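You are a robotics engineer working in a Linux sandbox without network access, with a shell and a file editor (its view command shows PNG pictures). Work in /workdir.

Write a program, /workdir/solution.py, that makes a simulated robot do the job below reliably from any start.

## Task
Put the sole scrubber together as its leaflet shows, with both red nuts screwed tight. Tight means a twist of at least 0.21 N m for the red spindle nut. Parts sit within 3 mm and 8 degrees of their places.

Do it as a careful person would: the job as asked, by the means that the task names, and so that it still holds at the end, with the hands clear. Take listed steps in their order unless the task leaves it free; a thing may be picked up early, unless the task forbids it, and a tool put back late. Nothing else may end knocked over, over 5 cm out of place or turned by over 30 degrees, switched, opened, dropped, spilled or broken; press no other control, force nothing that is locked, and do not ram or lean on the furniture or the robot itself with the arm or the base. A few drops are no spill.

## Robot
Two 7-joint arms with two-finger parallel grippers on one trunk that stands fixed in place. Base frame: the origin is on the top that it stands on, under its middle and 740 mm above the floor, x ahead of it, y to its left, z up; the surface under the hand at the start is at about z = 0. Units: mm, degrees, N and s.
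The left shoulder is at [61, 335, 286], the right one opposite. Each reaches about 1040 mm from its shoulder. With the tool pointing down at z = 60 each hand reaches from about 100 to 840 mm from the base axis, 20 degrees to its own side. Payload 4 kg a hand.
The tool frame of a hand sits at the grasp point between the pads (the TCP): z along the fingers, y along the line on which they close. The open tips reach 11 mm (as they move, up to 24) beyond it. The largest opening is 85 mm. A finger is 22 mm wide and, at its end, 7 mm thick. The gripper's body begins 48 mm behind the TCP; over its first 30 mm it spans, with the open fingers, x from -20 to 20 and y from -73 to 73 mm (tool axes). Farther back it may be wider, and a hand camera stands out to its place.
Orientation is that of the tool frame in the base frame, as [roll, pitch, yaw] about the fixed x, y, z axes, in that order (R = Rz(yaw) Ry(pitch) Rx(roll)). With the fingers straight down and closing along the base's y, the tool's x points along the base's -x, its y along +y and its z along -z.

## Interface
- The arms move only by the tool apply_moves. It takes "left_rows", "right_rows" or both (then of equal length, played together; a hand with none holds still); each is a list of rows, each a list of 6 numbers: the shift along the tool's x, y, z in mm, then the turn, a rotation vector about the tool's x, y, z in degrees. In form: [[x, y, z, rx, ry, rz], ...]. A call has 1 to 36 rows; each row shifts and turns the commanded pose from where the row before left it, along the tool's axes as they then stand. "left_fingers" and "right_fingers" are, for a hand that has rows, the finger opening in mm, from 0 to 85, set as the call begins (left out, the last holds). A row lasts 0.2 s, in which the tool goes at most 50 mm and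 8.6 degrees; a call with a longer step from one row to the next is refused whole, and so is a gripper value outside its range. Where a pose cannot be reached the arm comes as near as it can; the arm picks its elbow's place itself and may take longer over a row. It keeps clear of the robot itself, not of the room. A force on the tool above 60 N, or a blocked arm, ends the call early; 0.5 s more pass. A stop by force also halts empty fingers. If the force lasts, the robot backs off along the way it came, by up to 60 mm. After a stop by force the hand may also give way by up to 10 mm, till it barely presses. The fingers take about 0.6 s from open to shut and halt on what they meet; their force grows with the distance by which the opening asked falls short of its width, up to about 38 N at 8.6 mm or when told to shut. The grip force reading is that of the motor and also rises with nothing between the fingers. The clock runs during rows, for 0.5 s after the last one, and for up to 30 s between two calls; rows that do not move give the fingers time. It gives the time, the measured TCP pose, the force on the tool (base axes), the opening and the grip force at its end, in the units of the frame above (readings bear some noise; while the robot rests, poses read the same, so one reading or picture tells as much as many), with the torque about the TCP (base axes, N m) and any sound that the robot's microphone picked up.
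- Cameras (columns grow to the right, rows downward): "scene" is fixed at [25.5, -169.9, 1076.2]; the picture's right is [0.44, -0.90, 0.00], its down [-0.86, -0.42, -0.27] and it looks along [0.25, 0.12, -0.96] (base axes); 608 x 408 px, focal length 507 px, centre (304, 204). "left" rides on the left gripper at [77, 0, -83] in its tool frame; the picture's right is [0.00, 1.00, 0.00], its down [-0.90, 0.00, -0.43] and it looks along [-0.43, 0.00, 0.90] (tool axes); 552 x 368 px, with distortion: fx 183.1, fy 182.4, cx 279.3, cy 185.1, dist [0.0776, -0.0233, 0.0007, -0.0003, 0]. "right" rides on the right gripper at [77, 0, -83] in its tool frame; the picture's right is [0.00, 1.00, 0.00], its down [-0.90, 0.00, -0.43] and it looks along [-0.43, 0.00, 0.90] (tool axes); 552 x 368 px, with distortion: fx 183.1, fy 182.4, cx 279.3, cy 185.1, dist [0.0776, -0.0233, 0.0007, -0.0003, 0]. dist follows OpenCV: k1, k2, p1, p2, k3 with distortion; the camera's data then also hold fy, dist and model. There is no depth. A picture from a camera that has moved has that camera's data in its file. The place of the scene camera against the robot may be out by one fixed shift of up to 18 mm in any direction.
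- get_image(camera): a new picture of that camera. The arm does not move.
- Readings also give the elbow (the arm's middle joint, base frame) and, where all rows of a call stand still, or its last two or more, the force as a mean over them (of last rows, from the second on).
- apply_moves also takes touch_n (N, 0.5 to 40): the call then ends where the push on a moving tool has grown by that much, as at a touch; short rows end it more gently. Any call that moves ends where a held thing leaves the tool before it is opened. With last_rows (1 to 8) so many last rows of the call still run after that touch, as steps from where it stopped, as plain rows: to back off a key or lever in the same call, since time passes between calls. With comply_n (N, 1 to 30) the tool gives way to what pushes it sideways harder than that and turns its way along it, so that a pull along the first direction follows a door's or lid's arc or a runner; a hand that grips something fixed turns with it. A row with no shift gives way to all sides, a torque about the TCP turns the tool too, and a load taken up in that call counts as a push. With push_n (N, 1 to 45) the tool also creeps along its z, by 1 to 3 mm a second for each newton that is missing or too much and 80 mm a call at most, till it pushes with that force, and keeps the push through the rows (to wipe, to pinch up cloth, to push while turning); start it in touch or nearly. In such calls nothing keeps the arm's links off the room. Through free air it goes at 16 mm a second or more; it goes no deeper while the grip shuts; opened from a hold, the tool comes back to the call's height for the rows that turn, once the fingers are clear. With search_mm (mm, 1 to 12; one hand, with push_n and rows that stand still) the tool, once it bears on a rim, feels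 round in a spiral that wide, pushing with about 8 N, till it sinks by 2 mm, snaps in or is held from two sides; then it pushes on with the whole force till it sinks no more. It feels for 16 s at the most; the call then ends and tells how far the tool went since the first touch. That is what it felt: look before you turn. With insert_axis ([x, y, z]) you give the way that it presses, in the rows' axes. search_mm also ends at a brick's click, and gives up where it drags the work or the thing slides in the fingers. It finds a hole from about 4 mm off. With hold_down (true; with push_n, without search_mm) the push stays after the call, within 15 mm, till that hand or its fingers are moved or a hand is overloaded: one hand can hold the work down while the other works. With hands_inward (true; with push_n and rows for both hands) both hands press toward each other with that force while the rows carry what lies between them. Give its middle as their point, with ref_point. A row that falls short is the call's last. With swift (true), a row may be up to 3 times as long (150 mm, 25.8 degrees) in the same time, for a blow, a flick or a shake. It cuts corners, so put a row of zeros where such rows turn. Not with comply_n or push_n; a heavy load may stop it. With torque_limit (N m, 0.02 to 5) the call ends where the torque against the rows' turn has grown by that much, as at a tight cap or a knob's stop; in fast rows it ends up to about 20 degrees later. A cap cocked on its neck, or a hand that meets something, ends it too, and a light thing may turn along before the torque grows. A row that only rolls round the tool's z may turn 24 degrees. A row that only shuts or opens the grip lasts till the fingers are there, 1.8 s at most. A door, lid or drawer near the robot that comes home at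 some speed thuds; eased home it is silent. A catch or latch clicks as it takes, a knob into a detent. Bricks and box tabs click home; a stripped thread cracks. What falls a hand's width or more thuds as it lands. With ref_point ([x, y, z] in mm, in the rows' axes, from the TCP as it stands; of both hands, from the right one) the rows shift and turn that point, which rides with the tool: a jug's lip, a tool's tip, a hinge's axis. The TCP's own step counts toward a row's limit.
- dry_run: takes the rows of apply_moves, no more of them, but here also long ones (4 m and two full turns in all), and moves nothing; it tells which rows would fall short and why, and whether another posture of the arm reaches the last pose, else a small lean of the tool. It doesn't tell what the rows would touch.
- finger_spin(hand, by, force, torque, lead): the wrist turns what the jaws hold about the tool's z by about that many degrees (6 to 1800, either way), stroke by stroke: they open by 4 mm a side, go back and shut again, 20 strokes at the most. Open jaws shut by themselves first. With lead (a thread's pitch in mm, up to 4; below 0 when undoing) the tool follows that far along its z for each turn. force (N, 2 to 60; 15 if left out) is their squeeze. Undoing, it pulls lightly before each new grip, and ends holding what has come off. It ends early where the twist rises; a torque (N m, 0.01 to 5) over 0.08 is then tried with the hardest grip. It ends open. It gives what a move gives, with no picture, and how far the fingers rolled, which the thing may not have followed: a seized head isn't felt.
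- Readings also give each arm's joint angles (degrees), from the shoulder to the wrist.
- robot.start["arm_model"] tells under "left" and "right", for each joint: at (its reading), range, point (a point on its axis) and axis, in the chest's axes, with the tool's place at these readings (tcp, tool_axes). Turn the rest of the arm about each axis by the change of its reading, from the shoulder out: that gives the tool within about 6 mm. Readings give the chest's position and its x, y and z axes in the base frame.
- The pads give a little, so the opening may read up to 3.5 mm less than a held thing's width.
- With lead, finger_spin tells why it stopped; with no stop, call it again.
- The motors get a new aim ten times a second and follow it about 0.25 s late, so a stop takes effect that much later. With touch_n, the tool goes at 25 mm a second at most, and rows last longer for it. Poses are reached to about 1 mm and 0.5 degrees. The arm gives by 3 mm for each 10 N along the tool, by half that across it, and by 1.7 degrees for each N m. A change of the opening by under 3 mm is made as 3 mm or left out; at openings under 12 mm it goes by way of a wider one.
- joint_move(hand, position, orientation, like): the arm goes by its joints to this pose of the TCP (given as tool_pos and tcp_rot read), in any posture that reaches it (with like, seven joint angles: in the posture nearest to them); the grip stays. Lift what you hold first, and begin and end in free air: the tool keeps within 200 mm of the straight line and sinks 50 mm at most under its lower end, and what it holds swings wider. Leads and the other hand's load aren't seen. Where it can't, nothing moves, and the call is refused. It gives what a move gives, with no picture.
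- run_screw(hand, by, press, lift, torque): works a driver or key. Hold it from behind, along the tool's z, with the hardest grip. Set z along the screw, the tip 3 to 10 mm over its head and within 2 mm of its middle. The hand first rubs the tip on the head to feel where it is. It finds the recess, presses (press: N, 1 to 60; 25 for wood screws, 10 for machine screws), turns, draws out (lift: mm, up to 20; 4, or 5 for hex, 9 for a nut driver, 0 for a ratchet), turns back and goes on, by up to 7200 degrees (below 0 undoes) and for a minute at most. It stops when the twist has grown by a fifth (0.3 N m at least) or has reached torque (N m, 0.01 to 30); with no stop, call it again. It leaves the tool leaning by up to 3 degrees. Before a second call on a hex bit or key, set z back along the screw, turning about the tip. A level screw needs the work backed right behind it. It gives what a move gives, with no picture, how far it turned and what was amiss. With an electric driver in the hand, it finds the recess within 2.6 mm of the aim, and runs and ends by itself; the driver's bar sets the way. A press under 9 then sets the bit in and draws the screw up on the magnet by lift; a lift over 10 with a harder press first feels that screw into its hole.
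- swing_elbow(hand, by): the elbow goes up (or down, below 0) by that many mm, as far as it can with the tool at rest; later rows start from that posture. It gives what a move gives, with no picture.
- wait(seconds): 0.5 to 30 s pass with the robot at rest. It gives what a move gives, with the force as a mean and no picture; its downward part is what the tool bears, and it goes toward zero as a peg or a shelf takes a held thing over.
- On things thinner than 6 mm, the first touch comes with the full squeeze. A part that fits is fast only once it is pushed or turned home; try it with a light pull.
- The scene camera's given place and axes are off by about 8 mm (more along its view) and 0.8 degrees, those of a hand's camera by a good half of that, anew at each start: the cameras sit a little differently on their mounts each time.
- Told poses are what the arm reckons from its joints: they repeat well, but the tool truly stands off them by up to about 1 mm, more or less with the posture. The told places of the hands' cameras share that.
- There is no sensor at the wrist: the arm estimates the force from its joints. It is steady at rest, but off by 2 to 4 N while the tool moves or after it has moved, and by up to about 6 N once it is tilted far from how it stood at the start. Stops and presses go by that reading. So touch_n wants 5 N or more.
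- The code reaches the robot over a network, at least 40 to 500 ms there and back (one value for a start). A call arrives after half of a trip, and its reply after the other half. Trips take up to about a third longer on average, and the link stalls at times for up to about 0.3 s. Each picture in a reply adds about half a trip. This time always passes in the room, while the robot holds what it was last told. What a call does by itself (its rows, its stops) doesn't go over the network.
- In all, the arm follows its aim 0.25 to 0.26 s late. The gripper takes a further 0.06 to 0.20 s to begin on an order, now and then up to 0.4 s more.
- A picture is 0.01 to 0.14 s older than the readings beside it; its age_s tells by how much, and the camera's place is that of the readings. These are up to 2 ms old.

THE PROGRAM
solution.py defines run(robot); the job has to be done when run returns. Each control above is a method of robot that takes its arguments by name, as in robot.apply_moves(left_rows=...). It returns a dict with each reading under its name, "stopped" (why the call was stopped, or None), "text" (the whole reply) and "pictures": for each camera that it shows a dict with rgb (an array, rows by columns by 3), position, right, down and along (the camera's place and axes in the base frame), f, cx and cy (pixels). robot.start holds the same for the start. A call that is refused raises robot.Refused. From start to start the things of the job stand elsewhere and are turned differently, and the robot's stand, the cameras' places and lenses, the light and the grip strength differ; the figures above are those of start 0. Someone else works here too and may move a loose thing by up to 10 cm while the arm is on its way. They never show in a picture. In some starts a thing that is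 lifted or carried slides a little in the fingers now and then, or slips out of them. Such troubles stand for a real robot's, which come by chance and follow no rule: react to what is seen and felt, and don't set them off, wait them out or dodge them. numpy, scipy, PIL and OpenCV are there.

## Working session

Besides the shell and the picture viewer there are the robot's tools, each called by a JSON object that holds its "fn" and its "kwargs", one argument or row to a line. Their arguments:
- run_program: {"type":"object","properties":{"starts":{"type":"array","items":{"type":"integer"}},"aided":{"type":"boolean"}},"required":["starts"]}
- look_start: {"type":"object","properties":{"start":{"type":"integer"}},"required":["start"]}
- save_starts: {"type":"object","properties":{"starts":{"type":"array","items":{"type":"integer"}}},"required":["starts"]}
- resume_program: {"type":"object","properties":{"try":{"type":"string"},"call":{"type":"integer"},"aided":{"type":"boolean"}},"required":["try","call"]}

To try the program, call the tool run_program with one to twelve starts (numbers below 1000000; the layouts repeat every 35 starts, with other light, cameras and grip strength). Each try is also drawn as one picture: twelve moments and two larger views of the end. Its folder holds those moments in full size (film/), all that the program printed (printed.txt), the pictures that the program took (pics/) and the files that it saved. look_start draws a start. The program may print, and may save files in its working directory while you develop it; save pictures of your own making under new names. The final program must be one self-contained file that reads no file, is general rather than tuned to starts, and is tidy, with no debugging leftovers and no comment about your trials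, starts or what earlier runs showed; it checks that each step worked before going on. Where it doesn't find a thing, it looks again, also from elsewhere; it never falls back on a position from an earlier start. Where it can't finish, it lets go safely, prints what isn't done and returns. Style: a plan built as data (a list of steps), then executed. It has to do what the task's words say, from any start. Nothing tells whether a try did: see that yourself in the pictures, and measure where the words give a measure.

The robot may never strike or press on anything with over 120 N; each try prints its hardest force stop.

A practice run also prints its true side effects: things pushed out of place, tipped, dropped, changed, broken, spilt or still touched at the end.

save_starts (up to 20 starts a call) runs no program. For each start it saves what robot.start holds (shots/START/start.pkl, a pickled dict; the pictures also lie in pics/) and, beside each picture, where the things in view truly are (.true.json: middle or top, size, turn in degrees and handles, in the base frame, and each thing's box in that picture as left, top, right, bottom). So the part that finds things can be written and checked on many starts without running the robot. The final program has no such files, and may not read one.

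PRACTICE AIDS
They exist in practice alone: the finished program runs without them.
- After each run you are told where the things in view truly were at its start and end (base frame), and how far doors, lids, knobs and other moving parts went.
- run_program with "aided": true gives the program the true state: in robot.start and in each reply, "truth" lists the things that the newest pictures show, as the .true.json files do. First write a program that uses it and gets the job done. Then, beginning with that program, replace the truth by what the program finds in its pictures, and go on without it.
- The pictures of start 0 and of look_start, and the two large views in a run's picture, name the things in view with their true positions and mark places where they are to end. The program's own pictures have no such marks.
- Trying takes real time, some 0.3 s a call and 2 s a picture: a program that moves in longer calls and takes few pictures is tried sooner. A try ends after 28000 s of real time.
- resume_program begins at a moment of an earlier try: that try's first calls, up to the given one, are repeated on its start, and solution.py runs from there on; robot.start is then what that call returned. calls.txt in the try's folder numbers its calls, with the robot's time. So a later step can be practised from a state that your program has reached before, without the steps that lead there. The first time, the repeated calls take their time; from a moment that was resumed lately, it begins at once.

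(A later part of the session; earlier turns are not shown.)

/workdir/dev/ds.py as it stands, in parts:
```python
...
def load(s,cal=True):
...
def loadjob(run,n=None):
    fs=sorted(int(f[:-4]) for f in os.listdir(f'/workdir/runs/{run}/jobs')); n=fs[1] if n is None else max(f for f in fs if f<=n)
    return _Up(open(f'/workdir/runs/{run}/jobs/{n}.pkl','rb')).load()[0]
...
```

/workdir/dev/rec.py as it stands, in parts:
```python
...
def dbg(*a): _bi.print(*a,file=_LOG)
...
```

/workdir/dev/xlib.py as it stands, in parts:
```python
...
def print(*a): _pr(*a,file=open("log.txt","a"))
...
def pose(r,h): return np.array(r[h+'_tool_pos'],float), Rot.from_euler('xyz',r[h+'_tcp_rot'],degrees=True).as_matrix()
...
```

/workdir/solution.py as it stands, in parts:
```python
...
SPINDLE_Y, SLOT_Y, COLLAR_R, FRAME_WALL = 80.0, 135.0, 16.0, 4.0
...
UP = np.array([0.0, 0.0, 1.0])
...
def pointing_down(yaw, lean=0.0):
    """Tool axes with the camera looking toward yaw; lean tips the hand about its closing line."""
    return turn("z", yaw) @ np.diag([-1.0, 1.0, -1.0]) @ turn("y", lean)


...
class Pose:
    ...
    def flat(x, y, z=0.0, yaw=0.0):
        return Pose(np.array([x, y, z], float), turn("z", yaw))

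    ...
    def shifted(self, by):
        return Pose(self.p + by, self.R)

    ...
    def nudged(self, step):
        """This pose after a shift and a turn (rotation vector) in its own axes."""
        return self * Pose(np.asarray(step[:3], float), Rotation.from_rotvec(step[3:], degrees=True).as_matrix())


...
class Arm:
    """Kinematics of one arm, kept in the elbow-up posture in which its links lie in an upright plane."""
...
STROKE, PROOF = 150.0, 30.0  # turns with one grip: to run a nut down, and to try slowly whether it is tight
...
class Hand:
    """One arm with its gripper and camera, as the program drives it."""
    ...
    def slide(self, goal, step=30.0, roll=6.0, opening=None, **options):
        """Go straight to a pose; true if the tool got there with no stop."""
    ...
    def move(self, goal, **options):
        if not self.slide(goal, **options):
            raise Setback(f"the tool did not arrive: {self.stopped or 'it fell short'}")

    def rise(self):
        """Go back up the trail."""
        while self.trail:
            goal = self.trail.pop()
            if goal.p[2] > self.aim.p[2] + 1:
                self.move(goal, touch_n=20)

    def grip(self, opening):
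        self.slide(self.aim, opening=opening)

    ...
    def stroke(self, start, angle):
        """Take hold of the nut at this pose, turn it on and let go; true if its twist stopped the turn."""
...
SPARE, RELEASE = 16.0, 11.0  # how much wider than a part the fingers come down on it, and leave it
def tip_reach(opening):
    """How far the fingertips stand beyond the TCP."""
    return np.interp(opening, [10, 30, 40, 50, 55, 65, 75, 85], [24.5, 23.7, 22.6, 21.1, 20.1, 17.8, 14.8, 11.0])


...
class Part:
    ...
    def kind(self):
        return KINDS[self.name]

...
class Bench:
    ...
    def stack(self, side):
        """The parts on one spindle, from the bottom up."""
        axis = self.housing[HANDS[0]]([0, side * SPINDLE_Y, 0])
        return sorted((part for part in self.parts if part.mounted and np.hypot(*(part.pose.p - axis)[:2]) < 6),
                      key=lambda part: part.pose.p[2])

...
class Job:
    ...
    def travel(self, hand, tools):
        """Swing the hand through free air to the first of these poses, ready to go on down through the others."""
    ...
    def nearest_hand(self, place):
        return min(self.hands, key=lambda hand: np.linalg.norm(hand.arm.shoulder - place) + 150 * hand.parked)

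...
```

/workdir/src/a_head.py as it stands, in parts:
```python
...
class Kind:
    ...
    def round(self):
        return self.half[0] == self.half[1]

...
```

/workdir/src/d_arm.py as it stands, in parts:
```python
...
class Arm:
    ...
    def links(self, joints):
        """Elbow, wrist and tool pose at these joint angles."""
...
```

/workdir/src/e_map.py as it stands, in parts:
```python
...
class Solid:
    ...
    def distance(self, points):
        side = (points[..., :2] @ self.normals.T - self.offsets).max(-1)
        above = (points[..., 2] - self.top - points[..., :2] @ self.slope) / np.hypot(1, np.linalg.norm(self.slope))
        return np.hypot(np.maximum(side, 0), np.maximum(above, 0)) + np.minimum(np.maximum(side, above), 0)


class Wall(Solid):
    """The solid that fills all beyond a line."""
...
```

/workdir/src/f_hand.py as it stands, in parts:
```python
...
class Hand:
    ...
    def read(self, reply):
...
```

```bash
cd /workdir; grep -A1 -E "^spin" runs/010_start0/log.txt | grep -v "^--" | cut -c1-110; grep -B3 -A1 "^spin" runs/010_start0/log.txt | grep truth | cut -c1-100; cat runs/010_start0/calls.txt | tail -30 | cut -c1-200; tail -20 runs/026_start48/log.txt | cut -c1-150
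```

```text
spin 0.15 the twist at the wrist rose to the torque asked for clock: 372.7|right_tool_pos: [428.5, -99.5, 155.
shot spin 0.5s
spin 0.25 the twist at the wrist rose to the torque asked for clock: 385.0|right_tool_pos: [428.6, -99.3, 154.
shot spin 0.7s
spin 0.35 the twist at the wrist rose to the torque asked for clock: 396.7|right_tool_pos: [428.5, -99.3, 154.
shot spin 0.5s
spin 0.5 the twist at the wrist rose to the torque asked for clock: 408.7|right_tool_pos: [429.1, -99.2, 153.9
shot spin 0.7s
spin 0.7 None clock: 457.1|right_tool_pos: [428.5, -100.7, 151.5]|right_tcp_rot: [179.6, -0.4, -66.0]|right_fo
shot spin 0.6s
spin 1.0 it turns too hard, or the strokes slip, at about 0.43 N m clock: 493.3|right_tool_pos: [428.8, -100.3
shot spin 0.7s
spin 1.5 it turns too hard, or the strokes slip, at about 1.10 N m clock: 531.7|right_tool_pos: [428.7, -100.4
shot spin 0.6s
spin 0.15 the twist at the wrist rose to the torque asked for clock: 372.7|right_tool_pos: [428.5, -
   truth [('red spindle nut', [428.0, -100.0, 135.0], 7.0, 0)]
spin 0.25 the twist at the wrist rose to the torque asked for clock: 385.0|right_tool_pos: [428.6, -
   truth [('red spindle nut', [428.0, -100.0, 135.0], -11.0, 0)]
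spin 0.35 the twist at the wrist rose to the torque asked for clock: 396.7|right_tool_pos: [428.5, -
   truth [('red spindle nut', [428.0, -100.0, 135.0], -14.0, 0)]
spin 0.5 the twist at the wrist rose to the torque asked for clock: 408.7|right_tool_pos: [429.1, -9
   truth [('red spindle nut', [428.0, -100.0, 135.0], -22.0, 0)]
spin 0.7 None clock: 457.1|right_tool_pos: [428.5, -100.7, 151.5]|right_tcp_rot: [179.6, -0.4, -66.0
   truth [('red spindle nut', [428.0, -100.0, 135.0], -30.0, 0)]
spin 1.0 it turns too hard, or the strokes slip, at about 0.43 N m clock: 493.3|right_tool_pos: [428
   truth [('red spindle nut', [428.0, -100.0, 135.0], -126.0, 0)]
spin 1.5 it turns too hard, or the strokes slip, at about 1.10 N m clock: 531.7|right_tool_pos: [428
120 178.0 s get_image
121 179.7 s apply_moves
122 181.4 s apply_moves
123 181.5 s get_image
124 183.3 s apply_moves
125 185.2 s joint_move
126 186.1 s apply_moves
127 186.2 s get_image
128 188.9 s apply_moves
129 189.1 s get_image
130 238.6 s finger_spin
131 238.7 s get_image
132 300.1 s finger_spin
133 300.2 s get_image
134 360.9 s finger_spin
135 361.0 s get_image
136 372.7 s finger_spin
137 372.9 s get_image
138 385.0 s finger_spin
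139 385.1 s get_image
140 396.7 s finger_spin
141 396.9 s get_image
142 408.7 s finger_spin
143 408.9 s get_image
144 457.1 s finger_spin
145 457.3 s get_image
146 493.3 s finger_spin
147 493.4 s get_image
148 531.7 s finger_spin
149 531.9 s get_image
by 30 lim 0.28 went 1 nut 0 T 0.03 0.11 0.16 z 154.9 154.9 q3 43.9 stopped in row 2 (left hand): the torque grew by the amount 
#119 t=1390.2 apply_moves STOP stopped in row 10 (left hand): the torque grew by the amount asked; the commanded pose is now the measured one []
by 30 lim 0.28 went 24 nut 1 T 0.22 0.04 0.15 z 154.6 154.5 q3 38.2 stopped in row 10 (left hand): the torque grew by the amount
by 30 lim 0.28 went 29 nut 1 T 0.38 0.51 0.23 z 154.5 154.6 q3 35.8 
#127 t=1400.9 apply_moves STOP stopped in row 3 (left hand): the torque grew by the amount asked; the commanded pose is now the measured one []
by 30 lim 0.28 went 2 nut 0 T 0.05 0.05 0.08 z 154.5 154.5 q3 44.8 stopped in row 3 (left hand): the torque grew by the amount 
#131 t=1404.9 apply_moves STOP stopped in row 2 (left hand): the torque grew by the amount asked; the commanded pose is now the measured one []
by 30 lim 0.28 went 2 nut 0 T 0.21 0.21 0.33 z 154.4 154.4 q3 44.7 stopped in row 2 (left hand): the torque grew by the amount 
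#135 t=1410.1 apply_moves STOP stopped in row 2 (left hand): the torque grew by the amount asked; the commanded pose is now the measured one []
by 30 lim 0.28 went 1 nut 0 T 0.22 0.05 0.15 z 154.5 153.4 q3 44.5 stopped in row 2 (left hand): the torque grew by the amount 
#139 t=1415.0 apply_moves STOP stopped in row 3 (left hand): the torque grew by the amount asked; the commanded pose is now the measured one []
by 30 lim 0.28 went 3 nut 0 T 0.13 0.25 0.29 z 154.4 154.3 q3 43.5 stopped in row 3 (left hand): the torque grew by the amount 
#143 t=1419.3 apply_moves STOP stopped in row 3 (left hand): the torque grew by the amount asked; the commanded pose is now the measured one []
by 30 lim 0.28 went 5 nut 0 T 0.19 0.16 0.24 z 154.4 154.3 q3 42.7 stopped in row 3 (left hand): the torque grew by the amount 
#147 t=1423.5 apply_moves STOP stopped in row 2 (left hand): the torque grew by the amount asked; the commanded pose is now the measured one []
by 30 lim 0.28 went 2 nut 0 T 0.31 0.07 0.17 z 154.7 154.7 q3 43.0 stopped in row 2 (left hand): the torque grew by the amount 
#151 t=1428.3 apply_moves STOP stopped in row 3 (left hand): the torque grew by the amount asked; the commanded pose is now the measured one []
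by 30 lim 0.28 went 4 nut 0 T 0.17 0.16 0.19 z 154.4 154.4 q3 41.9 stopped in row 3 (left hand): the torque grew by the amount 
#155 t=1435.3 apply_moves STOP stopped in row 10 (left hand): the torque grew by the amount asked; the commanded pose is now the measured one []
by 30 lim 0.28 went 28 nut 1 T 0.22 0.1 0.07 z 154.4 154.4 q3 35.7 stopped in row 10 (left hand): the torque grew by the amount
```

```bash
cd /workdir; grep -n "spindle nut\|^spin" runs/010_start0/log.txt | cut -c1-150 | tail -32; grep -n "finger_spin" -B6 -A6 runs/010_start0/solution.py | tail -50; for r in 022_start3 023_start3 024_start9 025_start48; do echo == $r; head -c 1500 runs/$r/log.txt | cut -c1-160; done
```

```text
1:spin 0.15 the twist at the wrist rose to the torque asked for clock: 372.7|right_tool_pos: [428.5, -99.5, 155.0]|right_tcp_rot: [179.1, -0.5, -97.1]
3:   truth [('red spindle nut', [428.0, -100.0, 135.0], 7.0, 0)]
4:spin 0.25 the twist at the wrist rose to the torque asked for clock: 385.0|right_tool_pos: [428.6, -99.3, 154.8]|right_tcp_rot: [179.6, -0.7, -116.0
6:   truth [('red spindle nut', [428.0, -100.0, 135.0], -11.0, 0)]
7:spin 0.35 the twist at the wrist rose to the torque asked for clock: 396.7|right_tool_pos: [428.5, -99.3, 154.1]|right_tcp_rot: [179.7, -0.7, -118.5
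9:   truth [('red spindle nut', [428.0, -100.0, 135.0], -14.0, 0)]
10:spin 0.5 the twist at the wrist rose to the torque asked for clock: 408.7|right_tool_pos: [429.1, -99.2, 153.9]|right_tcp_rot: [179.9, -0.6, -126.4
12:   truth [('red spindle nut', [428.0, -100.0, 135.0], -22.0, 0)]
13:spin 0.7 None clock: 457.1|right_tool_pos: [428.5, -100.7, 151.5]|right_tcp_rot: [179.6, -0.4, -66.0]|right_force: [-0.1, -0.6, -1.3]|right_mean fo
15:   truth [('red spindle nut', [428.0, -100.0, 135.0], -30.0, 0)]
16:spin 1.0 it turns too hard, or the strokes slip, at about 0.43 N m clock: 493.3|right_tool_pos: [428.8, -100.3, 151.0]|right_tcp_rot: [-180.0, 0.0,
18:   truth [('red spindle nut', [428.0, -100.0, 135.0], -126.0, 0)]
19:spin 1.5 it turns too hard, or the strokes slip, at about 1.10 N m clock: 531.7|right_tool_pos: [428.7, -100.4, 151.9]|right_tcp_rot: [-180.0, 0.4,
21:   truth [('red spindle nut', [428.0, -100.0, 135.0], -143.0, 0)]
76-    x=X(robot); h='right'
77-    def brief(r): return '|'.join(l for l in r['text'].split('\n') if not any(k in l for k in ('chest','elbow','angles','allow','left_')))
78-    def look(h,tag):
79-        r=x.shot(h,tag); p,_=pose(x.r,h)
80-        print('   truth',[(t['name'],t['centre'],t['yaw'],t['tilt']) for t in r['truth'] if 'nut' in t['name'] and t['centre'][2]>50])
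81-    for tq in (.15,.25,.35,.5,.7,1.0,1.5):
82:        x.r=robot.finger_spin(hand=h,by=360,force=15,torque=tq,lead=1.25); print('spin',tq,x.r['stopped'],brief(x.r),[k for k in x.r if 'left' not in k and 'right' not in k]); look(h,'spin')
== 022_start3
resumed at step 15
#6 t=987.0 apply_moves STOP stopped in row 10 (right hand): the torque grew by the amount asked; the commanded pose is now the measured one []
0 w 30.0 by 125 tot 125 [ 427.6 -101.1  161.9] [ 64.  32.  48. 103. -27.  58. -24.] [-1.2, 0.1, 2.1] [0.01, 0.02, -0.11] 987.0 [142.0, 7.0] stopped in row 10 (r
 tq -0.112+-0.01
  slow 2.2 -0.174+-0.00 [-77.0, -98.0] 30.0 25.9
  slow 1.8 -0.098+-0.01 [-79.0, -98.0] 30.0 25.2
  slow 2.0 -0.121+-0.01 [-81.0, -98.0] 30.0 26.0
  slow 1.8 -0.121+-0.01 [-83.0, -98.0] 30.0 25.4
  slow 2.3 -0.070+-0.01 [-85.0, -98.0] 30.0 26.0
  slow 1.8 -0.110+-0.01 [-87.0, -98.0] 30.0 25.7
 open -0.126+-0.01
  lim 0.2 24.1  -0.270+-0.01 [-111.0, -98.0]
  open -0.280+-0.01
#106 t=1121.8 apply_moves STOP stopped in row 11 (right hand): the torque grew by the amount asked; the commanded pose is now the measured one []
  lim 0.3 13.9 stopped in row 11 (right hand): the torque grew by the amoun -0.079+-0.01 [-125.0, -98.0]
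  open -0.055+-0.00
  lim 0.4 24.2  -0.044+-0.01 [-149.0, -98.0]
  open -0.040+-0.01
  lim 0.6 23.7  0.009+-0.01 [-173.0, -98.0]
  open -0.009+-0.01
== 023_start3
resumed at step 15
0 w 30.0 25.7 by 150 tot 150 [ 427.9 -100.8  161.6] [ 68.  34.  55. 103. -32.  60. -44.] [-4.0, 0.4, 1.5] tq -0.1  -0.18 diff 0.08 987.4 [(142.0, -100.0)] 
1 w 30.0 25.7 by 150 tot 300 [ 427.7 -100.3  160. ] [ 69.  35.  58. 103. -34.  61. -43.] [-5.3, 2.6, -1.0] tq -0.12  -0.08 diff -0.04 999.9 [(141.0, 110.0)] 
2 w 30.0 25.5 by 150 tot 450 [426.4 -99.4 159.7] [ 70.  36.  59. 104. -35.  61. -41.] [-3.5, 5.3, 2.7] tq -0.13  -0.17 diff 0.04 1012.0 [(141.0, -40.0)] 
3 w 30.0 25.7 by 149 tot 599 [424.3 -97.6 159.2] [ 71.  37.  61. 104. -37.  62. -39.] [-10.4, 11.4, 1.4] tq -0.08  -0.1 diff 0.02 1024.4 [(140.0, 171.0)] 
0 w 28.9 25.7 by 150 tot 150 [ 427.8 -100.7  161.4] [ 68.  34.  56. 103. -32.  60. -44.] [-2.1, 1.9, 4.3] tq -0.12  -0.17 diff 0.05 1045.2 [(140.0, 31.0)] 
1 w 29.3 26.6 by 150 tot 301 [ 427.6 -100.6  160.5] [ 69.  35.  57. 103. -34.  61. -42.] [-2.9, 1.6, 2.7] tq -0.3  -0.3 diff 0.00 1056.8 [(139.0, -119.0)] 
2 w 29.3 25.8 by 150 tot 451 [ 427.5 -100.5  159.9] [ 70.  36.  60. 103. -35.  62. -41.] [-2.7, 3.1, 1.0] tq -0.18  -0.23 diff 0.05 1068.5 [(139.0, 91.0)] 
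3 w 29.3 25.1 by 150 tot 601 [426.8 -99.8 158.7] [ 71.  37.  61. 104. -37.  62. -40.] [-4.4, 4.7, 1.7] tq -0.11  -0.11 diff 0.00 1080.3 [(138.0, -60.0)] 
4 w 29.3 26.1 by 150 tot 751 [424.8 -97.8 157.5] [ 72.  38.  63. 104. -38.  63. -38.] [-9.4, 10.6, 2.8] tq -0.11  -0.12 diff 0.01 1092.5 [(138.0, 151.0)] 
0 w 28.9 25.7 by 150 tot 150 [ 427.5 -100.7  161.7] [ 68.  34.  55. 103. -32.  60
== 024_start9
resumed at step 15
open 28 29.6 17.0
open 27 29.6 16.2
open 26 29.6 16.6
open 25 29.6 25.1
open 24 29.6 25.9
open 22 29.6 42.7
open 20 29.6 35.3
open 0 29.6 43.2
  stroke 0.02 open 26 [ 428.4 -150.4  161.9] [ 62.  30.  52. 108. -28.  56. -46.] [(142.0, 153.0)]
  stroke 0.08 open 26 [ 428.2 -150.4  160.2] [ 61.  30.  50. 107. -28.  56. -47.] [(141.0, 1.0)]
  stroke -0.05 open 26 [ 428.7 -150.7  159.1] [ 61.  30.  50. 108. -28.  55. -47.] [(141.0, -151.0)]
  stroke -0.08 open 26 [ 428.4 -150.5  158.3] [ 61.  30.  50. 108. -28.  55. -47.] [(140.0, 58.0)]
  stroke 0.01 open 26 [ 428.  -150.6  157.2] [ 61.  30.  50. 108. -28.  55. -47.] [(140.0, -93.0)]
  stroke -0.06 open 26 [ 427.9 -150.3  155.8] [ 60.  30.  50. 108. -28.  55. -46.] [(139.0, 117.0)]
  stroke -0.04 open 26 [ 427.8 -150.4  155.4] [ 60.  29.  48. 108. -27.  54. -48.] [(139.0, -33.0)]
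  stroke 0.00 open 26 [ 427.9 -150.3  154.4] [ 59.  30.  48. 108. -27.  55. -48.] [(138.0, 176.0)]
  stroke 0.01 open 26 [ 427.9 -150.2  153.5] [ 59.  30.  48. 108. -27.  54. -48.] [(138.0, 26.0)]
  stroke 0.00 open 26 [ 427.9 -150.3  152.4] [ 59.  30.  48. 108. -27.  54. -48.] [(137.0, -124.0)]
  stroke -0.04 open 26 [ 428.1 -150.3  156.1] [ 59.  29.  48. 108. -27.  55. -48.] [(137.0, 86.0)]
  stroke -0.20 open 26 [ 428.5 -151.   155. ] [ 59.  29.  48. 108. -27.  54. -48.] [(136.0, -64.0)]
  stroke -0.11 open 26 [ 428.1 -151.1  154.3] [ 60.  30.  48. 108. -27.  54. -48.] [(136.0, 146.0)]
  stroke -0.05 open 26 [ 428.1 -151.   153.3] [
== 025_start48
resumed at step 15
open 28 30.0 3.3
open 27 30.0 5.8
open 26 30.0 20.0
open 25 30.0 20.1
open 24 30.0 20.4
open 22 30.0 20.7
open 20 30.0 18.4
open 0 30.0 20.9
  stroke 0.01 open 26 [427.7 -50.8 162.4] [ 17.  50. -57.  80.  42.  72.  44.] [(142.0, -75.0)]
  stroke -0.16 open 26 [427.9 -50.5 161.3] [ 17.  50. -57.  80.  42.  73.  44.] [(141.0, 135.0)]
  stroke -0.08 open 26 [427.7 -50.5 160.2] [ 17.  50. -57.  80.  42.  72.  44.] [(141.0, -15.0)]
  stroke 0.07 open 26 [427.8 -50.5 159.4] [ 17.  50. -57.  81.  42.  72.  44.] [(140.0, -166.0)]
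  stroke 0.05 open 26 [427.7 -50.6 158. ] [ 17.  50. -57.  81.  42.  72.  44.] [(140.0, 45.0)]
  stroke -0.10 open 26 [428.1 -50.6 157.7] [ 17.  50. -57.  80.  42.  72.  43.] [(139.0, -105.0)]
  stroke -0.05 open 26 [428.  -50.4 156.3] [ 17.  50. -56.  81.  42.  72.  44.] [(139.0, 105.0)]
  stroke -0.10 open 26 [428.2 -50.4 155.3] [ 17.  50. -56.  81.  42.  72.  44.] [(138.0, -46.0)]
  stroke -0.06 open 26 [427.8 -50.7 154.3] [ 17.  50. -56.  81.  42.  72.  44.] [(138.0, 165.0)]
  stroke 0.12 open 26 [427.8 -50.6 153.2] [ 17.  50. -56.  81.  42.  72.  44.] [(137.0, 14.0)]
!! #61 t=1309.8 SETBACK in stroke: the tool did not arrive: it fell short
open 28 30.0 2.7
open 27 30.0 6.2
open 26 30.0 5.5
open 25 30.0 20.3
open 24 30.0 20.4
open 22 30.0 20.3
open 20 30.0 18.6
open 0 30.0 21.0
  stroke 0.00 open 26 [427.5 -50.7 162.1] [ 17.  50. -56.  80.  42.  72.  44.] [(137.0, -135.0)]
  stroke -0.25 open 26 [428.5 -50.7 161.1] [ 17.  50. -56.  80.
```

```bash
cd /workdir; ls runs | head -14; grep -n "spindle nut" runs/009_start0/log.txt | cut -c1-200 | tail -12; echo; tail -32 runs/024_start9/log.txt | cut -c1-170; echo; tail -30 runs/023_start3/log.txt | cut -c1-170
```

```text
002_start1
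003_start0
004_start0
005_start1
006_start0
006_start13
006_start2
006_start8
007_start1
007_start10
007_start11
007_start17
007_start18
007_start19
71:   truth [('red spindle nut', [263.0, -132.0, 7.0], 14.0, 0)]
75:   truth [('red spindle nut', [263.0, -132.0, 7.0], 14.0, 1)]
80:   truth [('flange', [428.0, -100.0, 124.0], -180.0, 0), ('flange', [428.0, -100.0, 61.0], -90.0, 0), ('red spindle nut', [427.0, -100.0, 169.0], 15.0, 1)]
83:   truth [('flange', [428.0, -100.0, 124.0], -180.0, 0), ('flange', [428.0, -100.0, 61.0], -90.0, 0), ('red spindle nut', [428.0, -100.0, 142.0], 15.0, 0)]
86:   truth [('flange', [428.0, -100.0, 124.0], -180.0, 0), ('flange', [428.0, -100.0, 61.0], -90.0, 0), ('red spindle nut', [428.0, -100.0, 140.0], 15.0, 0)]
89:   truth [('flange', [428.0, -100.0, 124.0], -180.0, 0), ('flange', [428.0, -100.0, 61.0], -90.0, 0), ('red spindle nut', [428.0, -100.0, 137.0], 15.0, 0)]
92:   truth [('flange', [428.0, -100.0, 123.0], 180.0, 0), ('flange', [428.0, -100.0, 60.0], -90.0, 0), ('red spindle nut', [428.0, -100.0, 135.0], 15.0, 0)]

open 25 29.6 25.1
open 24 29.6 25.9
open 22 29.6 42.7
open 20 29.6 35.3
open 0 29.6 43.2
  stroke 0.02 open 26 [ 428.4 -150.4  161.9] [ 62.  30.  52. 108. -28.  56. -46.] [(142.0, 153.0)]
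  stroke 0.08 open 26 [ 428.2 -150.4  160.2] [ 61.  30.  50. 107. -28.  56. -47.] [(141.0, 1.0)]
  stroke -0.05 open 26 [ 428.7 -150.7  159.1] [ 61.  30.  50. 108. -28.  55. -47.] [(141.0, -151.0)]
  stroke -0.08 open 26 [ 428.4 -150.5  158.3] [ 61.  30.  50. 108. -28.  55. -47.] [(140.0, 58.0)]
  stroke 0.01 open 26 [ 428.  -150.6  157.2] [ 61.  30.  50. 108. -28.  55. -47.] [(140.0, -93.0)]
  stroke -0.06 open 26 [ 427.9 -150.3  155.8] [ 60.  30.  50. 108. -28.  55. -46.] [(139.0, 117.0)]
  stroke -0.04 open 26 [ 427.8 -150.4  155.4] [ 60.  29.  48. 108. -27.  54. -48.] [(139.0, -33.0)]
  stroke 0.00 open 26 [ 427.9 -150.3  154.4] [ 59.  30.  48. 108. -27.  55. -48.] [(138.0, 176.0)]
  stroke 0.01 open 26 [ 427.9 -150.2  153.5] [ 59.  30.  48. 108. -27.  54. -48.] [(138.0, 26.0)]
  stroke 0.00 open 26 [ 427.9 -150.3  152.4] [ 59.  30.  48. 108. -27.  54. -48.] [(137.0, -124.0)]
  stroke -0.04 open 26 [ 428.1 -150.3  156.1] [ 59.  29.  48. 108. -27.  55. -48.] [(137.0, 86.0)]
  stroke -0.20 open 26 [ 428.5 -151.   155. ] [ 59.  29.  48. 108. -27.  54. -48.] [(136.0, -64.0)]
  stroke -0.11 open 26 [ 428.1 -151.1  154.3] [ 60.  30.  48. 108. -27.  54. -48.] [(136.0, 146.0)]
  stroke -0.05 open 26 [ 428.1 -151.   153.3] [ 60.  30.  48. 108. -27.  55. -48.] [(135.0, -4.0)]
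  stroke 0.08 open 26 [ 428.1 -151.1  151.7] [ 59.  30.  48. 108. -27.  54. -47.] [(135.0, -76.0)]
  stroke 0.10 open 26 [ 427.9 -151.1  151.6] [ 59.  30.  48. 108. -27.  54. -47.] [(135.0, -77.0)]
  stroke 0.11 open 26 [ 427.8 -150.8  152. ] [ 60.  30.  49. 108. -28.  54. -47.] [(135.0, -131.0)]
  stroke 0.01 open 26 [ 428.6 -150.7  152.2] [ 59.  30.  48. 108. -27.  54. -48.] [(135.0, -172.0)]
  stroke 0.00 open 26 [ 428.3 -150.4  152. ] [ 60.  30.  49. 108. -28.  55. -47.] [(135.0, 144.0)]
  stroke 0.09 open 24 [ 428.2 -150.7  151.8] [ 59.  30.  48. 108. -28.  54. -47.] [(135.0, 144.0)]
  stroke 0.06 open 24 [ 428.1 -151.2  150.7] [ 59.  30.  48. 108. -28.  54. -47.] [(135.0, 144.0)]
  stroke 0.09 open 24 [ 428.3 -151.   151.2] [ 59.  30.  48. 108. -28.  54. -47.] [(135.0, 144.0)]
  stroke -0.01 open 24 [ 428.3 -150.6  151.2] [ 59.  30.  48. 108. -27.  54. -47.] [(135.0, 144.0)]
  stroke 0.07 open 0 [ 427.7 -151.3  150.3] [ 59.  30.  48. 108. -27.  54. -47.] [(135.0, 144.0)]
  stroke 0.17 open 0 [ 427.5 -151.1  150.1] [ 59.  30.  48. 108. -28.  54. -47.] [(135.0, 144.0)]
  stroke 0.20 open 0 [ 428.3 -150.9  150. ] [ 59.  30.  48. 108. -28.  54. -47.] [(135.0, 144.0)]
  stroke 0.30 open 0 [ 428.1 -150.9  149.7] [ 59.  30.  48. 108. -27.  54. -47.] [(135.0, 144.0)]

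resumed at step 15
0 w 30.0 25.7 by 150 tot 150 [ 427.9 -100.8  161.6] [ 68.  34.  55. 103. -32.  60. -44.] [-4.0, 0.4, 1.5] tq -0.1  -0.18 diff 0.08 987.4 [(142.0, -100.0)] 
1 w 30.0 25.7 by 150 tot 300 [ 427.7 -100.3  160. ] [ 69.  35.  58. 103. -34.  61. -43.] [-5.3, 2.6, -1.0] tq -0.12  -0.08 diff -0.04 999.9 [(141.0, 110.0)] 
2 w 30.0 25.5 by 150 tot 450 [426.4 -99.4 159.7] [ 70.  36.  59. 104. -35.  61. -41.] [-3.5, 5.3, 2.7] tq -0.13  -0.17 diff 0.04 1012.0 [(141.0, -40.0)] 
3 w 30.0 25.7 by 149 tot 599 [424.3 -97.6 159.2] [ 71.  37.  61. 104. -37.  62. -39.] [-10.4, 11.4, 1.4] tq -0.08  -0.1 diff 0.02 1024.4 [(140.0, 171.0)] 
0 w 28.9 25.7 by 150 tot 150 [ 427.8 -100.7  161.4] [ 68.  34.  56. 103. -32.  60. -44.] [-2.1, 1.9, 4.3] tq -0.12  -0.17 diff 0.05 1045.2 [(140.0, 31.0)] 
1 w 29.3 26.6 by 150 tot 301 [ 427.6 -100.6  160.5] [ 69.  35.  57. 103. -34.  61. -42.] [-2.9, 1.6, 2.7] tq -0.3  -0.3 diff 0.00 1056.8 [(139.0, -119.0)] 
2 w 29.3 25.8 by 150 tot 451 [ 427.5 -100.5  159.9] [ 70.  36.  60. 103. -35.  62. -41.] [-2.7, 3.1, 1.0] tq -0.18  -0.23 diff 0.05 1068.5 [(139.0, 91.0)] 
3 w 29.3 25.1 by 150 tot 601 [426.8 -99.8 158.7] [ 71.  37.  61. 104. -37.  62. -40.] [-4.4, 4.7, 1.7] tq -0.11  -0.11 diff 0.00 1080.3 [(138.0, -60.0)] 
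4 w 29.3 26.1 by 150 tot 751 [424.8 -97.8 157.5] [ 72.  38.  63. 104. -38.  63. -38.] [-9.4, 10.6, 2.8] tq -0.11  -0.12 diff 0.01 1092.5 [(138.0, 151.0)] 
0 w 28.9 25.7 by 150 tot 150 [ 427.5 -100.7  161.7] [ 68.  34.  55. 103. -32.  60. -44.] [-3.5, 2.2, 2.1] tq 0.02  -0.03 diff 0.05 1112.8 [(137.0, 2.0)] 
1 w 29.3 26.1 by 150 tot 300 [ 427.8 -100.6  160.5] [ 69.  35.  57. 103. -33.  61. -43.] [-4.3, 0.2, 1.2] tq 0.11  0.01 diff 0.10 1124.6 [(137.0, -149.0)] 
2 w 28.9 25.8 by 150 tot 451 [ 428.2 -100.6  159.9] [ 70.  36.  60. 103. -35.  62. -41.] [-3.2, 1.9, 1.3] tq -0.14  -0.13 diff -0.01 1136.8 [(136.0, 61.0)] 
3 w 29.3 25.7 by 150 tot 601 [ 427.7 -100.6  158.7] [ 71.  37.  61. 104. -37.  62. -40.] [-2.9, 1.3, 1.1] tq -0.19  -0.16 diff -0.03 1148.8 [(136.0, -89.0)] 
4 w 29.3 25.4 by 150 tot 751 [ 428.  -100.7  157.6] [ 72.  38.  63. 103. -38.  63. -38.] [-2.9, 0.1, 1.4] tq -0.19  -0.17 diff -0.02 1160.1 [(135.0, 121.0)] 
5 w 29.3 25.7 by 150 tot 901 [ 428.5 -101.6  159.4] [ 73.  38.  64. 104. -38.  63. -37.] [-2.3, 2.8, 1.9] tq 0.08  -0.1 diff 0.18 1171.5 [(135.0, 20.0)] 
6 w 30.0 25.8 by 150 tot 1050 [ 428.9 -101.2  158.2] [ 73.  40.  67. 104. -41.  65. -35.] [-3.3, 2.3, 1.6] tq 0.09  -0.1 diff 0.19 1183.2 [(135.0, 15.0)] 
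7 w 30.0 25.6 by 149 tot 1200 [ 428.6 -101.4  157.2] [ 74.  41.  68. 103. -41.  66. -35.] [-1.1, -1.4, 3.6] tq 0.15  -0.09 diff 0.24 1194.5 [(135.0, 14.0)] 
8 w 30.0 25.4 by 150 tot 1350 [ 428.7 -101.2  155.8] [ 74.  42.  70. 104. -43.  66. -34.] [-2.3, 1.6, 2.2] tq 0.13  -0.15 diff 0.28 1206.3 [(135.0, 12.0)] 
9 w 30.0 25.7 by 150 tot 1500 [ 428.7 -101.2  155.1] [ 75.  43.  72. 104. -45.  68. -32.] [-0.9, -0.1, 0.1] tq 0.05  -0.15 diff 0.20 1218.0 [(135.0, 11.0)] 
10 w 30.0 25.5 by 150 tot 1649 [ 428.3 -101.   156.5] [ 76.  44.  74. 104. -46.  69. -31.] [-1.0, 2.2, 1.0] tq 0.23  -0.09 diff 0.32 1229.5 [(135.0, 11.0)] 
11 w 29.6 25.8 by 150 tot 1799 [ 428.5 -101.3  155.7] [ 76.  45.  75. 104. -47.  70. -30.] [-3.0, 0.5, 2.5] tq 0.29  -0.09 diff 0.38 1241.8 [(135.0, 10.0)] 
12 w 29.6 25.7 by 149 tot 1948 [ 428.4 -100.8  154.6] [ 77.  46.  77. 104. -48.  71. -28.] [-0.9, 2.6, 2.1] tq 0.37 [0.2, 0.06] -0.01 diff 0.38 1256.8 [(135.0, 9.0)] 
13 w 29.6 25.5 by 150 tot 2097 [ 428.8 -101.3  153.8] [ 77.  48.  78. 104. -49.  72. -28.] [-1.8, 1.3, 2.0] tq 0.18 [0.1, 0.03] -0.11 diff 0.29 1272.0 [(135.0, 9.0)] 
14 w 29.6 25.8 by 150 tot 2247 [ 428.6 -101.2  152.3] [ 77.  48.  79. 104. -50.  73. -27.] [-2.2, 1.3, 2.2] tq 0.25 [0.05, 0.04] -0.11 diff 0.36 1286.7 [(135.0, 8.0)] 
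15 w 29.6 25.7 by 150 tot 2396 [ 428.2 -100.9  154.2] [ 78.  49.  81. 104. -51.  74. -26.] [-1.2, 2.7, 2.1] tq 0.04 [-0.12, -0.29] -0.19 diff 0.23 1300.7 [(135.0, 8.0)] 
16 w 29.6 25.5 by 149 tot 2546 [ 428.1 -101.   152.7] [ 78.  51.  82. 104. -53.  75. -25.] [0.0, 1.5, 0.5] tq 0.34 [0.29, 0.12] 0.0 diff 0.34 1314.8 [(135.0, 7.0)] 
17 w 29.6 26.4 by 149 tot 2695 [ 428.6 -101.   155. ] [ 78.  52.  84. 104. -53.  77. -24.] [-1.7, 1.7, 0.5] tq -0.03 [-0.11, 0.0] -0.26 diff 0.23 1329.0 [(135.0, 7.0)] 
18 w 29.6 25.4 by 149 tot 2844 [ 428.5 -101.2  153.9] [ 78.  53.  85. 104. -54.  78. -23.] [-0.4, 1.8, 2.2] tq 0.19 [0.16, -0.07] -0.11 diff 0.30 1343.1 [(135.0, 6.0)] 
```

```bash
cd /workdir; grep "tighten" runs/027_start11/log.txt | head -3; cat > dev/x_nut3.py <<'E'
def _tighten(self,name,side):
    global TWIST
    *_, below, nut = self.bench.stack(side)
    hand, top = self.nearest_hand(nut.pose.p), below.pose.p[2] + below.kind.height
    home = self.bench.housing[hand.name] * Pose.flat(0, side * SPINDLE_Y, top)
    x, y, _ = home.p - hand.arm.shoulder
    tool = Pose(home([0, 0, 3 + tip_reach(nut.width)]), pointing_down(np.degrees(np.arctan2(y, x)) + 180))
    start = tool.nudged([0, 0, 0, 0, 0, -STROKE / 2])
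    self.travel(hand, [tool.shifted(UP * 55), tool])
    hand.grip(nut.width + SPARE)
    hand.move(tool, step=5, touch_n=8)
    TWIST=0.7
    for k in range(14): hand.stroke(start,STROKE)
    def tq():
        r=hand.robot.wait(seconds=1.0); return r[hand.name+'_ft_torque'][2], [t['yaw'] for t in r.get('truth',REC.truth) if 'nut' in t['name'] and t['centre'][2]>100]
    ang=-30
    for k in range(50):
        hand.aim=hand.aim.shifted(UP*(hand.tool.p-hand.aim.p))
        hand.move(tool.nudged([0,0,0,0,0,ang]),roll=20); hand.grip(0); a=tq()
        hand.slide(tool.nudged([0,0,0,0,0,ang+6]),roll=1); b=tq(); w=hand.width
        hand.grip(45); c=tq()
        dbg('T',k,a,b,c,'diff %.2f %.2f'%(b[0]-a[0],b[0]-c[0]),w)
        ang+=3
    hand.rise()
Job.tighten=_tighten
Arm.shunned=[]
Hand.bound_for=None
E
cat src/[a-h]_*.py dev/hooks.py dev/rec.py dev/x_nut3.py > solution.py; N=$(grep "tighten" runs/027_start11/log.txt | head -1 | sed -E 's/== #([0-9]+).*/\1/'); echo "[\"027_start11/jobs/$N.pkl\"]" > dev/resume.json; cat dev/resume.json
```

```text
== #456 t=1000.0 tighten nut -1
== #574 t=1211.1 tighten nut 1
["027_start11/jobs/456.pkl"]
```

{"fn": "resume_program", "kwargs": {
  "try": "027_start11",
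  "call": 456,
  "aided": true
}}

```text
start 11: the program ran to its end; ended at 1630 s after 411 calls; force stops 0; side effects: none; picture: runs/029_start11/film.png
truly, at the start (base frame, mm): black brush ring middle [180.0, 190.0, 9.0], turned -99.0 degrees; blue brush ring middle [572.0, 261.0, 9.0], turned 61.0 degrees; white brush ring middle [301.0, 280.0, 9.0], turned 105.0 degrees; flange middle [219.0, 49.0, 5.0], turned -36.0 degrees; flange middle [291.0, 128.0, 5.0], turned 20.0 degrees; splash guard middle [377.0, 204.0, 31.0], turned 23.0 degrees; black brush ring middle [151.0, -65.0, 9.0], turned -177.0 degrees; blue brush ring middle [439.0, -405.0, 9.0], turned -8.0 degrees; white brush ring middle [217.0, -249.0, 9.0], turned 106.0 degrees; flange middle [475.0, -221.0, 5.0], turned 170.0 degrees; flange middle [410.0, -292.0, 5.0], turned -166.0 degrees; splash guard middle [315.0, -256.0, 31.0], turned -28.0 degrees; flat sole brush middle [297.0, -31.0, 16.0], turned -92.0 degrees; red spindle nut middle [441.0, 364.0, 7.0], turned -65.0 degrees; red spindle nut middle [291.0, -118.0, 7.0], turned 64.0 degrees; worn stud middle [412.0, 420.0, 133.0], turned -90.0 degrees
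truly, at the end (base frame, mm): black brush ring middle [428.0, -100.0, 74.0], turned 179.0 degrees; blue brush ring middle [428.0, -100.0, 92.0], turned 89.0 degrees; white brush ring middle [428.0, -100.0, 110.0], turned 89.0 degrees; splash guard middle [428.0, -156.0, 81.0], turned -90.0 degrees; black brush ring middle [428.0, 60.0, 74.0], turned -93.0 degrees; blue brush ring middle [428.0, 60.0, 92.0], turned 90.0 degrees; white brush ring middle [428.0, 60.0, 110.0], turned 179.0 degrees; flange middle [428.0, 60.0, 124.0], turned -1.0 degrees; flange middle [428.0, -100.0, 123.0], turned 178.0 degrees; splash guard middle [428.0, 115.0, 81.0], turned -90.0 degrees; flat sole brush middle [429.0, -20.0, 66.0], turned -90.0 degrees; red spindle nut middle [441.0, 364.0, 7.0], turned -65.0 degrees; red spindle nut middle [428.0, -100.0, 135.0], turned 16.0 degrees; scrubber leaflet middle [622.0, -138.0, 133.0], turned -89.0 degrees
```

```bash
cd /workdir; cat runs/029_start11/log.txt | cut -c1-130 | sed -n '2,3p;14,70p'
```

```text
  stroke 150.0 False z 153.6 q3 -56.1 [(142.0, -85.0)]
  stroke 150.0 False z 153.7 q3 -56.2 [(141.0, 126.0)]
  stroke 150.0 False z 153.8 q3 -56.0 [(136.0, -80.0)]
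  stroke 150.0 False z 153.9 q3 -56.2 [(135.0, 130.0)]
T 0 (0.05, [130.0]) (0.02, [124.0]) (0.0, [124.0]) diff -0.03 0.02 30.0
T 1 (-0.04, [124.0]) (-0.08, [118.0]) (-0.1, [118.0]) diff -0.04 0.02 30.0
T 2 (0.02, [118.0]) (0.03, [112.0]) (0.01, [112.0]) diff 0.01 0.02 29.6
T 3 (-0.01, [112.0]) (0.01, [106.0]) (0.01, [106.0]) diff 0.02 0.00 29.6
T 4 (-0.12, [105.0]) (-0.07, [99.0]) (-0.01, [99.0]) diff 0.05 -0.06 29.2
T 5 (-0.06, [99.0]) (0.01, [93.0]) (-0.03, [93.0]) diff 0.07 0.04 29.2
T 6 (-0.09, [94.0]) (-0.05, [88.0]) (-0.1, [88.0]) diff 0.04 0.05 29.2
T 7 (-0.1, [88.0]) (-0.03, [83.0]) (0.03, [83.0]) diff 0.07 -0.06 29.6
T 8 (-0.18, [83.0]) (0.0, [76.0]) (-0.05, [76.0]) diff 0.18 0.05 29.6
T 9 (-0.01, [76.0]) (0.17, [70.0]) (-0.01, [70.0]) diff 0.18 0.18 30.0
T 10 (-0.11, [70.0]) (-0.06, [65.0]) (0.01, [65.0]) diff 0.05 -0.07 30.0
T 11 (-0.05, [65.0]) (0.03, [59.0]) (-0.16, [59.0]) diff 0.08 0.19 30.0
T 12 (-0.01, [59.0]) (-0.04, [53.0]) (-0.01, [53.0]) diff -0.03 -0.03 29.6
T 13 (0.0, [53.0]) (-0.18, [47.0]) (-0.25, [47.0]) diff -0.18 0.07 29.6
T 14 (0.1, [47.0]) (0.24, [41.0]) (0.06, [41.0]) diff 0.14 0.18 29.2
T 15 (-0.08, [41.0]) (-0.15, [36.0]) (-0.15, [36.0]) diff -0.07 0.00 29.2
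T 16 (0.0, [36.0]) (0.21, [34.0]) (0.03, [34.0]) diff 0.21 0.18 29.2
T 17 (-0.25, [34.0]) (0.04, [31.0]) (-0.07, [31.0]) diff 0.29 0.11 29.2
T 18 (0.18, [31.0]) (-0.15, [29.0]) (-0.16, [29.0]) diff -0.33 0.01 29.2
T 19 (0.21, [29.0]) (-0.14, [27.0]) (-0.1, [27.0]) diff -0.35 -0.04 29.2
T 20 (-0.24, [27.0]) (0.35, [25.0]) (-0.15, [25.0]) diff 0.59 0.50 29.6
T 21 (0.06, [25.0]) (0.25, [24.0]) (-0.07, [24.0]) diff 0.19 0.32 29.6
T 22 (0.07, [24.0]) (0.25, [24.0]) (-0.07, [24.0]) diff 0.18 0.32 29.6
T 23 (0.02, [24.0]) (0.25, [23.0]) (0.06, [23.0]) diff 0.23 0.19 30.0
T 24 (0.22, [23.0]) (-0.18, [23.0]) (-0.19, [23.0]) diff -0.40 0.01 30.0
T 25 (-0.09, [23.0]) (-0.04, [23.0]) (-0.11, [23.0]) diff 0.05 0.07 30.0
T 26 (-0.14, [23.0]) (-0.33, [22.0]) (-0.13, [22.0]) diff -0.19 -0.20 29.6
T 27 (-0.28, [22.0]) (-0.27, [22.0]) (-0.08, [22.0]) diff 0.01 -0.19 29.6
T 28 (0.02, [22.0]) (-0.39, [23.0]) (-0.16, [23.0]) diff -0.41 -0.23 29.2
T 29 (-0.23, [23.0]) (0.17, [23.0]) (-0.05, [23.0]) diff 0.40 0.22 28.8
T 30 (0.09, [23.0]) (0.22, [22.0]) (0.09, [22.0]) diff 0.13 0.13 29.2
T 31 (-0.01, [22.0]) (0.29, [21.0]) (-0.04, [21.0]) diff 0.30 0.33 29.2
T 32 (0.15, [21.0]) (0.29, [21.0]) (-0.08, [21.0]) diff 0.14 0.37 29.6
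T 33 (0.06, [21.0]) (0.15, [20.0]) (0.04, [20.0]) diff 0.09 0.11 29.6
T 34 (0.03, [20.0]) (0.1, [19.0]) (-0.16, [20.0]) diff 0.07 0.26 30.0
T 35 (-0.13, [19.0]) (0.12, [19.0]) (-0.04, [19.0]) diff 0.25 0.16 30.0
T 36 (0.03, [19.0]) (-0.08, [19.0]) (-0.16, [19.0]) diff -0.11 0.08 30.0
T 37 (0.03, [19.0]) (-0.01, [19.0]) (-0.08, [19.0]) diff -0.04 0.07 29.6
T 38 (0.07, [19.0]) (-0.27, [19.0]) (-0.16, [19.0]) diff -0.34 -0.11 29.6
T 39 (0.02, [19.0]) (-0.18, [19.0]) (-0.04, [19.0]) diff -0.20 -0.14 29.2
T 40 (-0.24, [19.0]) (0.06, [19.0]) (-0.07, [19.0]) diff 0.30 0.13 28.8
T 41 (-0.17, [19.0]) (-0.01, [19.0]) (-0.05, [19.0]) diff 0.16 0.04 29.2
T 42 (0.07, [19.0]) (0.15, [18.0]) (-0.09, [18.0]) diff 0.08 0.24 29.2
T 43 (-0.03, [18.0]) (0.15, [17.0]) (-0.22, [17.0]) diff 0.18 0.37 29.6
T 44 (0.25, [17.0]) (-0.13, [17.0]) (-0.3, [17.0]) diff -0.38 0.17 29.6
T 45 (0.12, [17.0]) (0.27, [16.0]) (0.04, [16.0]) diff 0.15 0.23 30.0
T 46 (0.06, [16.0]) (0.07, [16.0]) (-0.03, [16.0]) diff 0.01 0.10 30.0
T 47 (0.0, [16.0]) (0.14, [16.0]) (-0.01, [16.0]) diff 0.14 0.15 30.0
T 48 (0.06, [16.0]) (0.02, [16.0]) (0.03, [16.0]) diff -0.04 -0.01 29.6
T 49 (0.02, [16.0]) (-0.28, [16.0]) (-0.07, [16.0]) diff -0.30 -0.21 29.6
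```

```bash
cd /workdir; cat > dev/elb.py <<'E'
exec(open('/workdir/dev/ds.py').read())
def wall_behind(*a): return Wall(*a)
for d in sys.argv[1:]:
    run=d.split('/')[-1]
    job=loadjob(run); walls=[s for s in job.bench.others if s.top>2000][1:]
    out=[]
    f=open(d+'/rec.pkl','rb'); i=0
    while True:
        try: n,kw,r=pickle.load(f)
        except EOFError: break
        if isinstance(r,dict) and n in('apply_moves','joint_move'):
            h=kw.get('hand') or ('left' if 'left_rows' in kw else 'right')
            hand=[x for x in job.hands if x.name==h][0]
            q=np.array(r[h+'_joint angles']); e,w,t=hand.arm.links(q); e=np.array(r[h+'_elbow'])
            de=min([s.distance(e) for s in walls],default=999); dw=min([s.distance(w) for s in walls],default=999)
            out.append((de,dw,i,h,n[:5],q.round(),e.round(),np.array(r[h+'_tool_pos']).round()))
        i+=1
    print(run,[ (s.middle/np.linalg.norm(s.middle)).round(1)[:2] for s in walls],[round(float(s.distance(np.zeros(3)))) for s in walls])
    for k in (0,1):
        o=min(out,key=lambda o:o[k]); print('   elbow' if k==0 else '   wrist','%.0f'%o[k],*o[2:])
    o=max([o for o in out if not (abs(o[7][0]-428)<5 and o[7][2]>140)],key=lambda o:abs(o[5][2])); print('   q3',*o[2:])
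E
python dev/elb.py runs/027_start*
```

```text
027_start1 [array([ 0., -1.])] [491]
   elbow 110 433 right apply [ -8.  45. -67. 101.  46.  66.  34.] [ 350. -381.  587.] [ 428. -100.  155.]
   wrist 86 229 right apply [-12.  28.  -0. 123.   0.  29.   2.] [ 251. -378.  658.] [ 401. -403.   73.]
   q3 3 right joint [-57. -14. -37.  94. -20.  86.  14.] [  -4. -243.  692.] [ 367. -303.  433.]
027_start10 [array([ 0., -1.])] [491]
   elbow 74 129 right joint [ 51. -15.   2. 140.   1.  54. -49.] [  -4. -417.  693.] [ 158. -218.  200.]
   wrist 98 305 right apply [-6. 52.  1. 80. 10. 54. 50.] [ 391. -370.  542.] [ 587. -432.   25.]
   q3 528 right joint [ -2.  12. -28.  67.  14.  58.  32.] [ 142. -339.  698.] [ 634. -160.  548.]
027_start11 [array([ 0., -1.])] [491]
   elbow 107 246 right apply [-11.  37.   1. 118.  -1.  24.  -7.] [ 310. -384.  620.] [ 438. -405.   24.]
   wrist 84 246 right apply [-11.  37.   1. 118.  -1.  24.  -7.] [ 310. -384.  620.] [ 438. -405.   24.]
   q3 686 left joint [ 34.  10.  26.  68. -13.  59.  58.] [127. 292. 700.] [632. 155. 552.]
027_start14 [array([ 0., -1.])] [491]
   elbow 105 158 right apply [-12.  35.   0. 127.  -1.  19.   3.] [ 293. -386.  631.] [ 392. -401.   24.]
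   wrist 88 159 right apply [-12.  35.   0. 127.  -1.  19.   3.] [ 293. -386.  631.] [ 392. -401.   24.]
   q3 499 right apply [ 18.  51. -56.  79.  43.  72.  44.] [ 369. -236.  556.] [433.  59. 154.]
027_start17 [array([ 0., -1.])] [543]
   elbow 106 440 right apply [-19.  45. -79. 113.  49.  66.  24.] [ 333. -437.  588.] [ 378. -150.  155.]
   wrist 123 286 right apply [  -9.   36.   10.  131.   13.   29. -154.] [ 307. -375.  623.] [ 267. -455.   27.]
   q3 440 right apply [-19.  45. -79. 113.  49.  66.  24.] [ 333. -437.  588.] [ 378. -150.  155.]
027_start18 [array([ 0., -1.])] [543]
   elbow 114 292 right apply [-23.  35.  -0. 126.  -0.  19.  63.] [ 279. -429.  631.] [ 378. -463.   25.]
   wrist 71 370 right apply [-26.  18.   5. 134.   8.  47.  16.] [ 177. -394.  685.] [ 197. -454.  117.]
   q3 469 right apply [-16.  37. -68. 113.  41.  58.  33.] [ 294. -409.  626.] [ 379. -152.  155.]
027_start2 [array([ 0., -1.])] [443]
   elbow 86 18 right joint [  40.   -5.    2.  121.  -15.   57. -115.] [  35. -357.  705.] [ 250. -100.  270.]
   wrist 111 241 right joint [  2. -10.   1.  40.   1.  50.  90.] [ -13. -338.  700.] [ 448. -330. 1026.]
   q3 482 right apply [ -2.  50. -76. 102.  51.  71.  28.] [ 377. -350.  562.] [379. -51. 155.]
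027_start3 [array([ 0., -1.])] [495]
   elbow 105 522 right apply [ -9.  48. -71. 101.  49.  68.  31.] [ 360. -390.  575.] [ 427. -102.  155.]
   wrist 114 3 right joint [ 28.  16.  47.  86. -12.  86. -74.] [ 173. -279.  688.] [ 454. -374.  337.]
   q3 613 right apply [ 18.  50. -56.  80.  43.  72.  44.] [ 368. -238.  557.] [434.  53. 153.]
027_start4 [array([ 0., -1.])] [495]
   elbow 109 467 right apply [ -9.  47. -70. 100.  47.  68.  32.] [ 357. -386.  578.] [ 429. -101.  155.]
   wrist 92 258 right apply [-10.  34.   0. 109.   0.  37.  -0.] [ 293. -375.  633.] [ 480. -401.   73.]
   q3 409 right apply [ -7.  44. -65. 100.  45.  66.  35.] [ 344. -375.  593.] [ 433. -104.  156.]
027_start48 [array([ 0., -1.])] [443]
   elbow 67 689 right apply [  -9.   37.    0.  132.  -40.   64. -149.] [ 311. -376.  620.] [ 213. -172.  139.]
   wrist 59 690 right apply [  -9.   32.    1.  132.  -38.   69. -153.] [ 277. -371.  644.] [ 214. -174.  172.]
   q3 1 left joint [ -3.  -2. -12.  65.   1.  67. 126.] [ 46. 335. 706.] [557. 255. 647.]
027_start5 [array([ 0., -1.])] [491]
   elbow 94 480 right apply [-15.  35.  -1. 123.   1.  22.  64.] [ 292. -397.  630.] [ 406. -417.   29.]
   wrist 71 478 right apply [-15.  28.  -1. 121.   0.  31.  64.] [ 249. -386.  657.] [ 406. -418.   78.]
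   q3 446 right apply [ -7.  44. -65. 100.  44.  65.  35.] [ 343. -375.  594.] [ 434. -105.  155.]
027_start7 [array([ 0., -1.])] [591]
   elbow 118 411 right apply [-27.  46. -76. 108.  49.  68.  28.] [ 322. -473.  582.] [ 431. -204.  155.]
   wrist 116 456 right joint [-29.  10.  -0. 124.  -0.  56.  -1.] [ 119. -369.  701.] [ 276. -448.  179.]
   q3 500 right apply [  2.  46. -62.  94.  45.  68.  37.] [ 361. -326.  580.] [434. -44. 155.]
```

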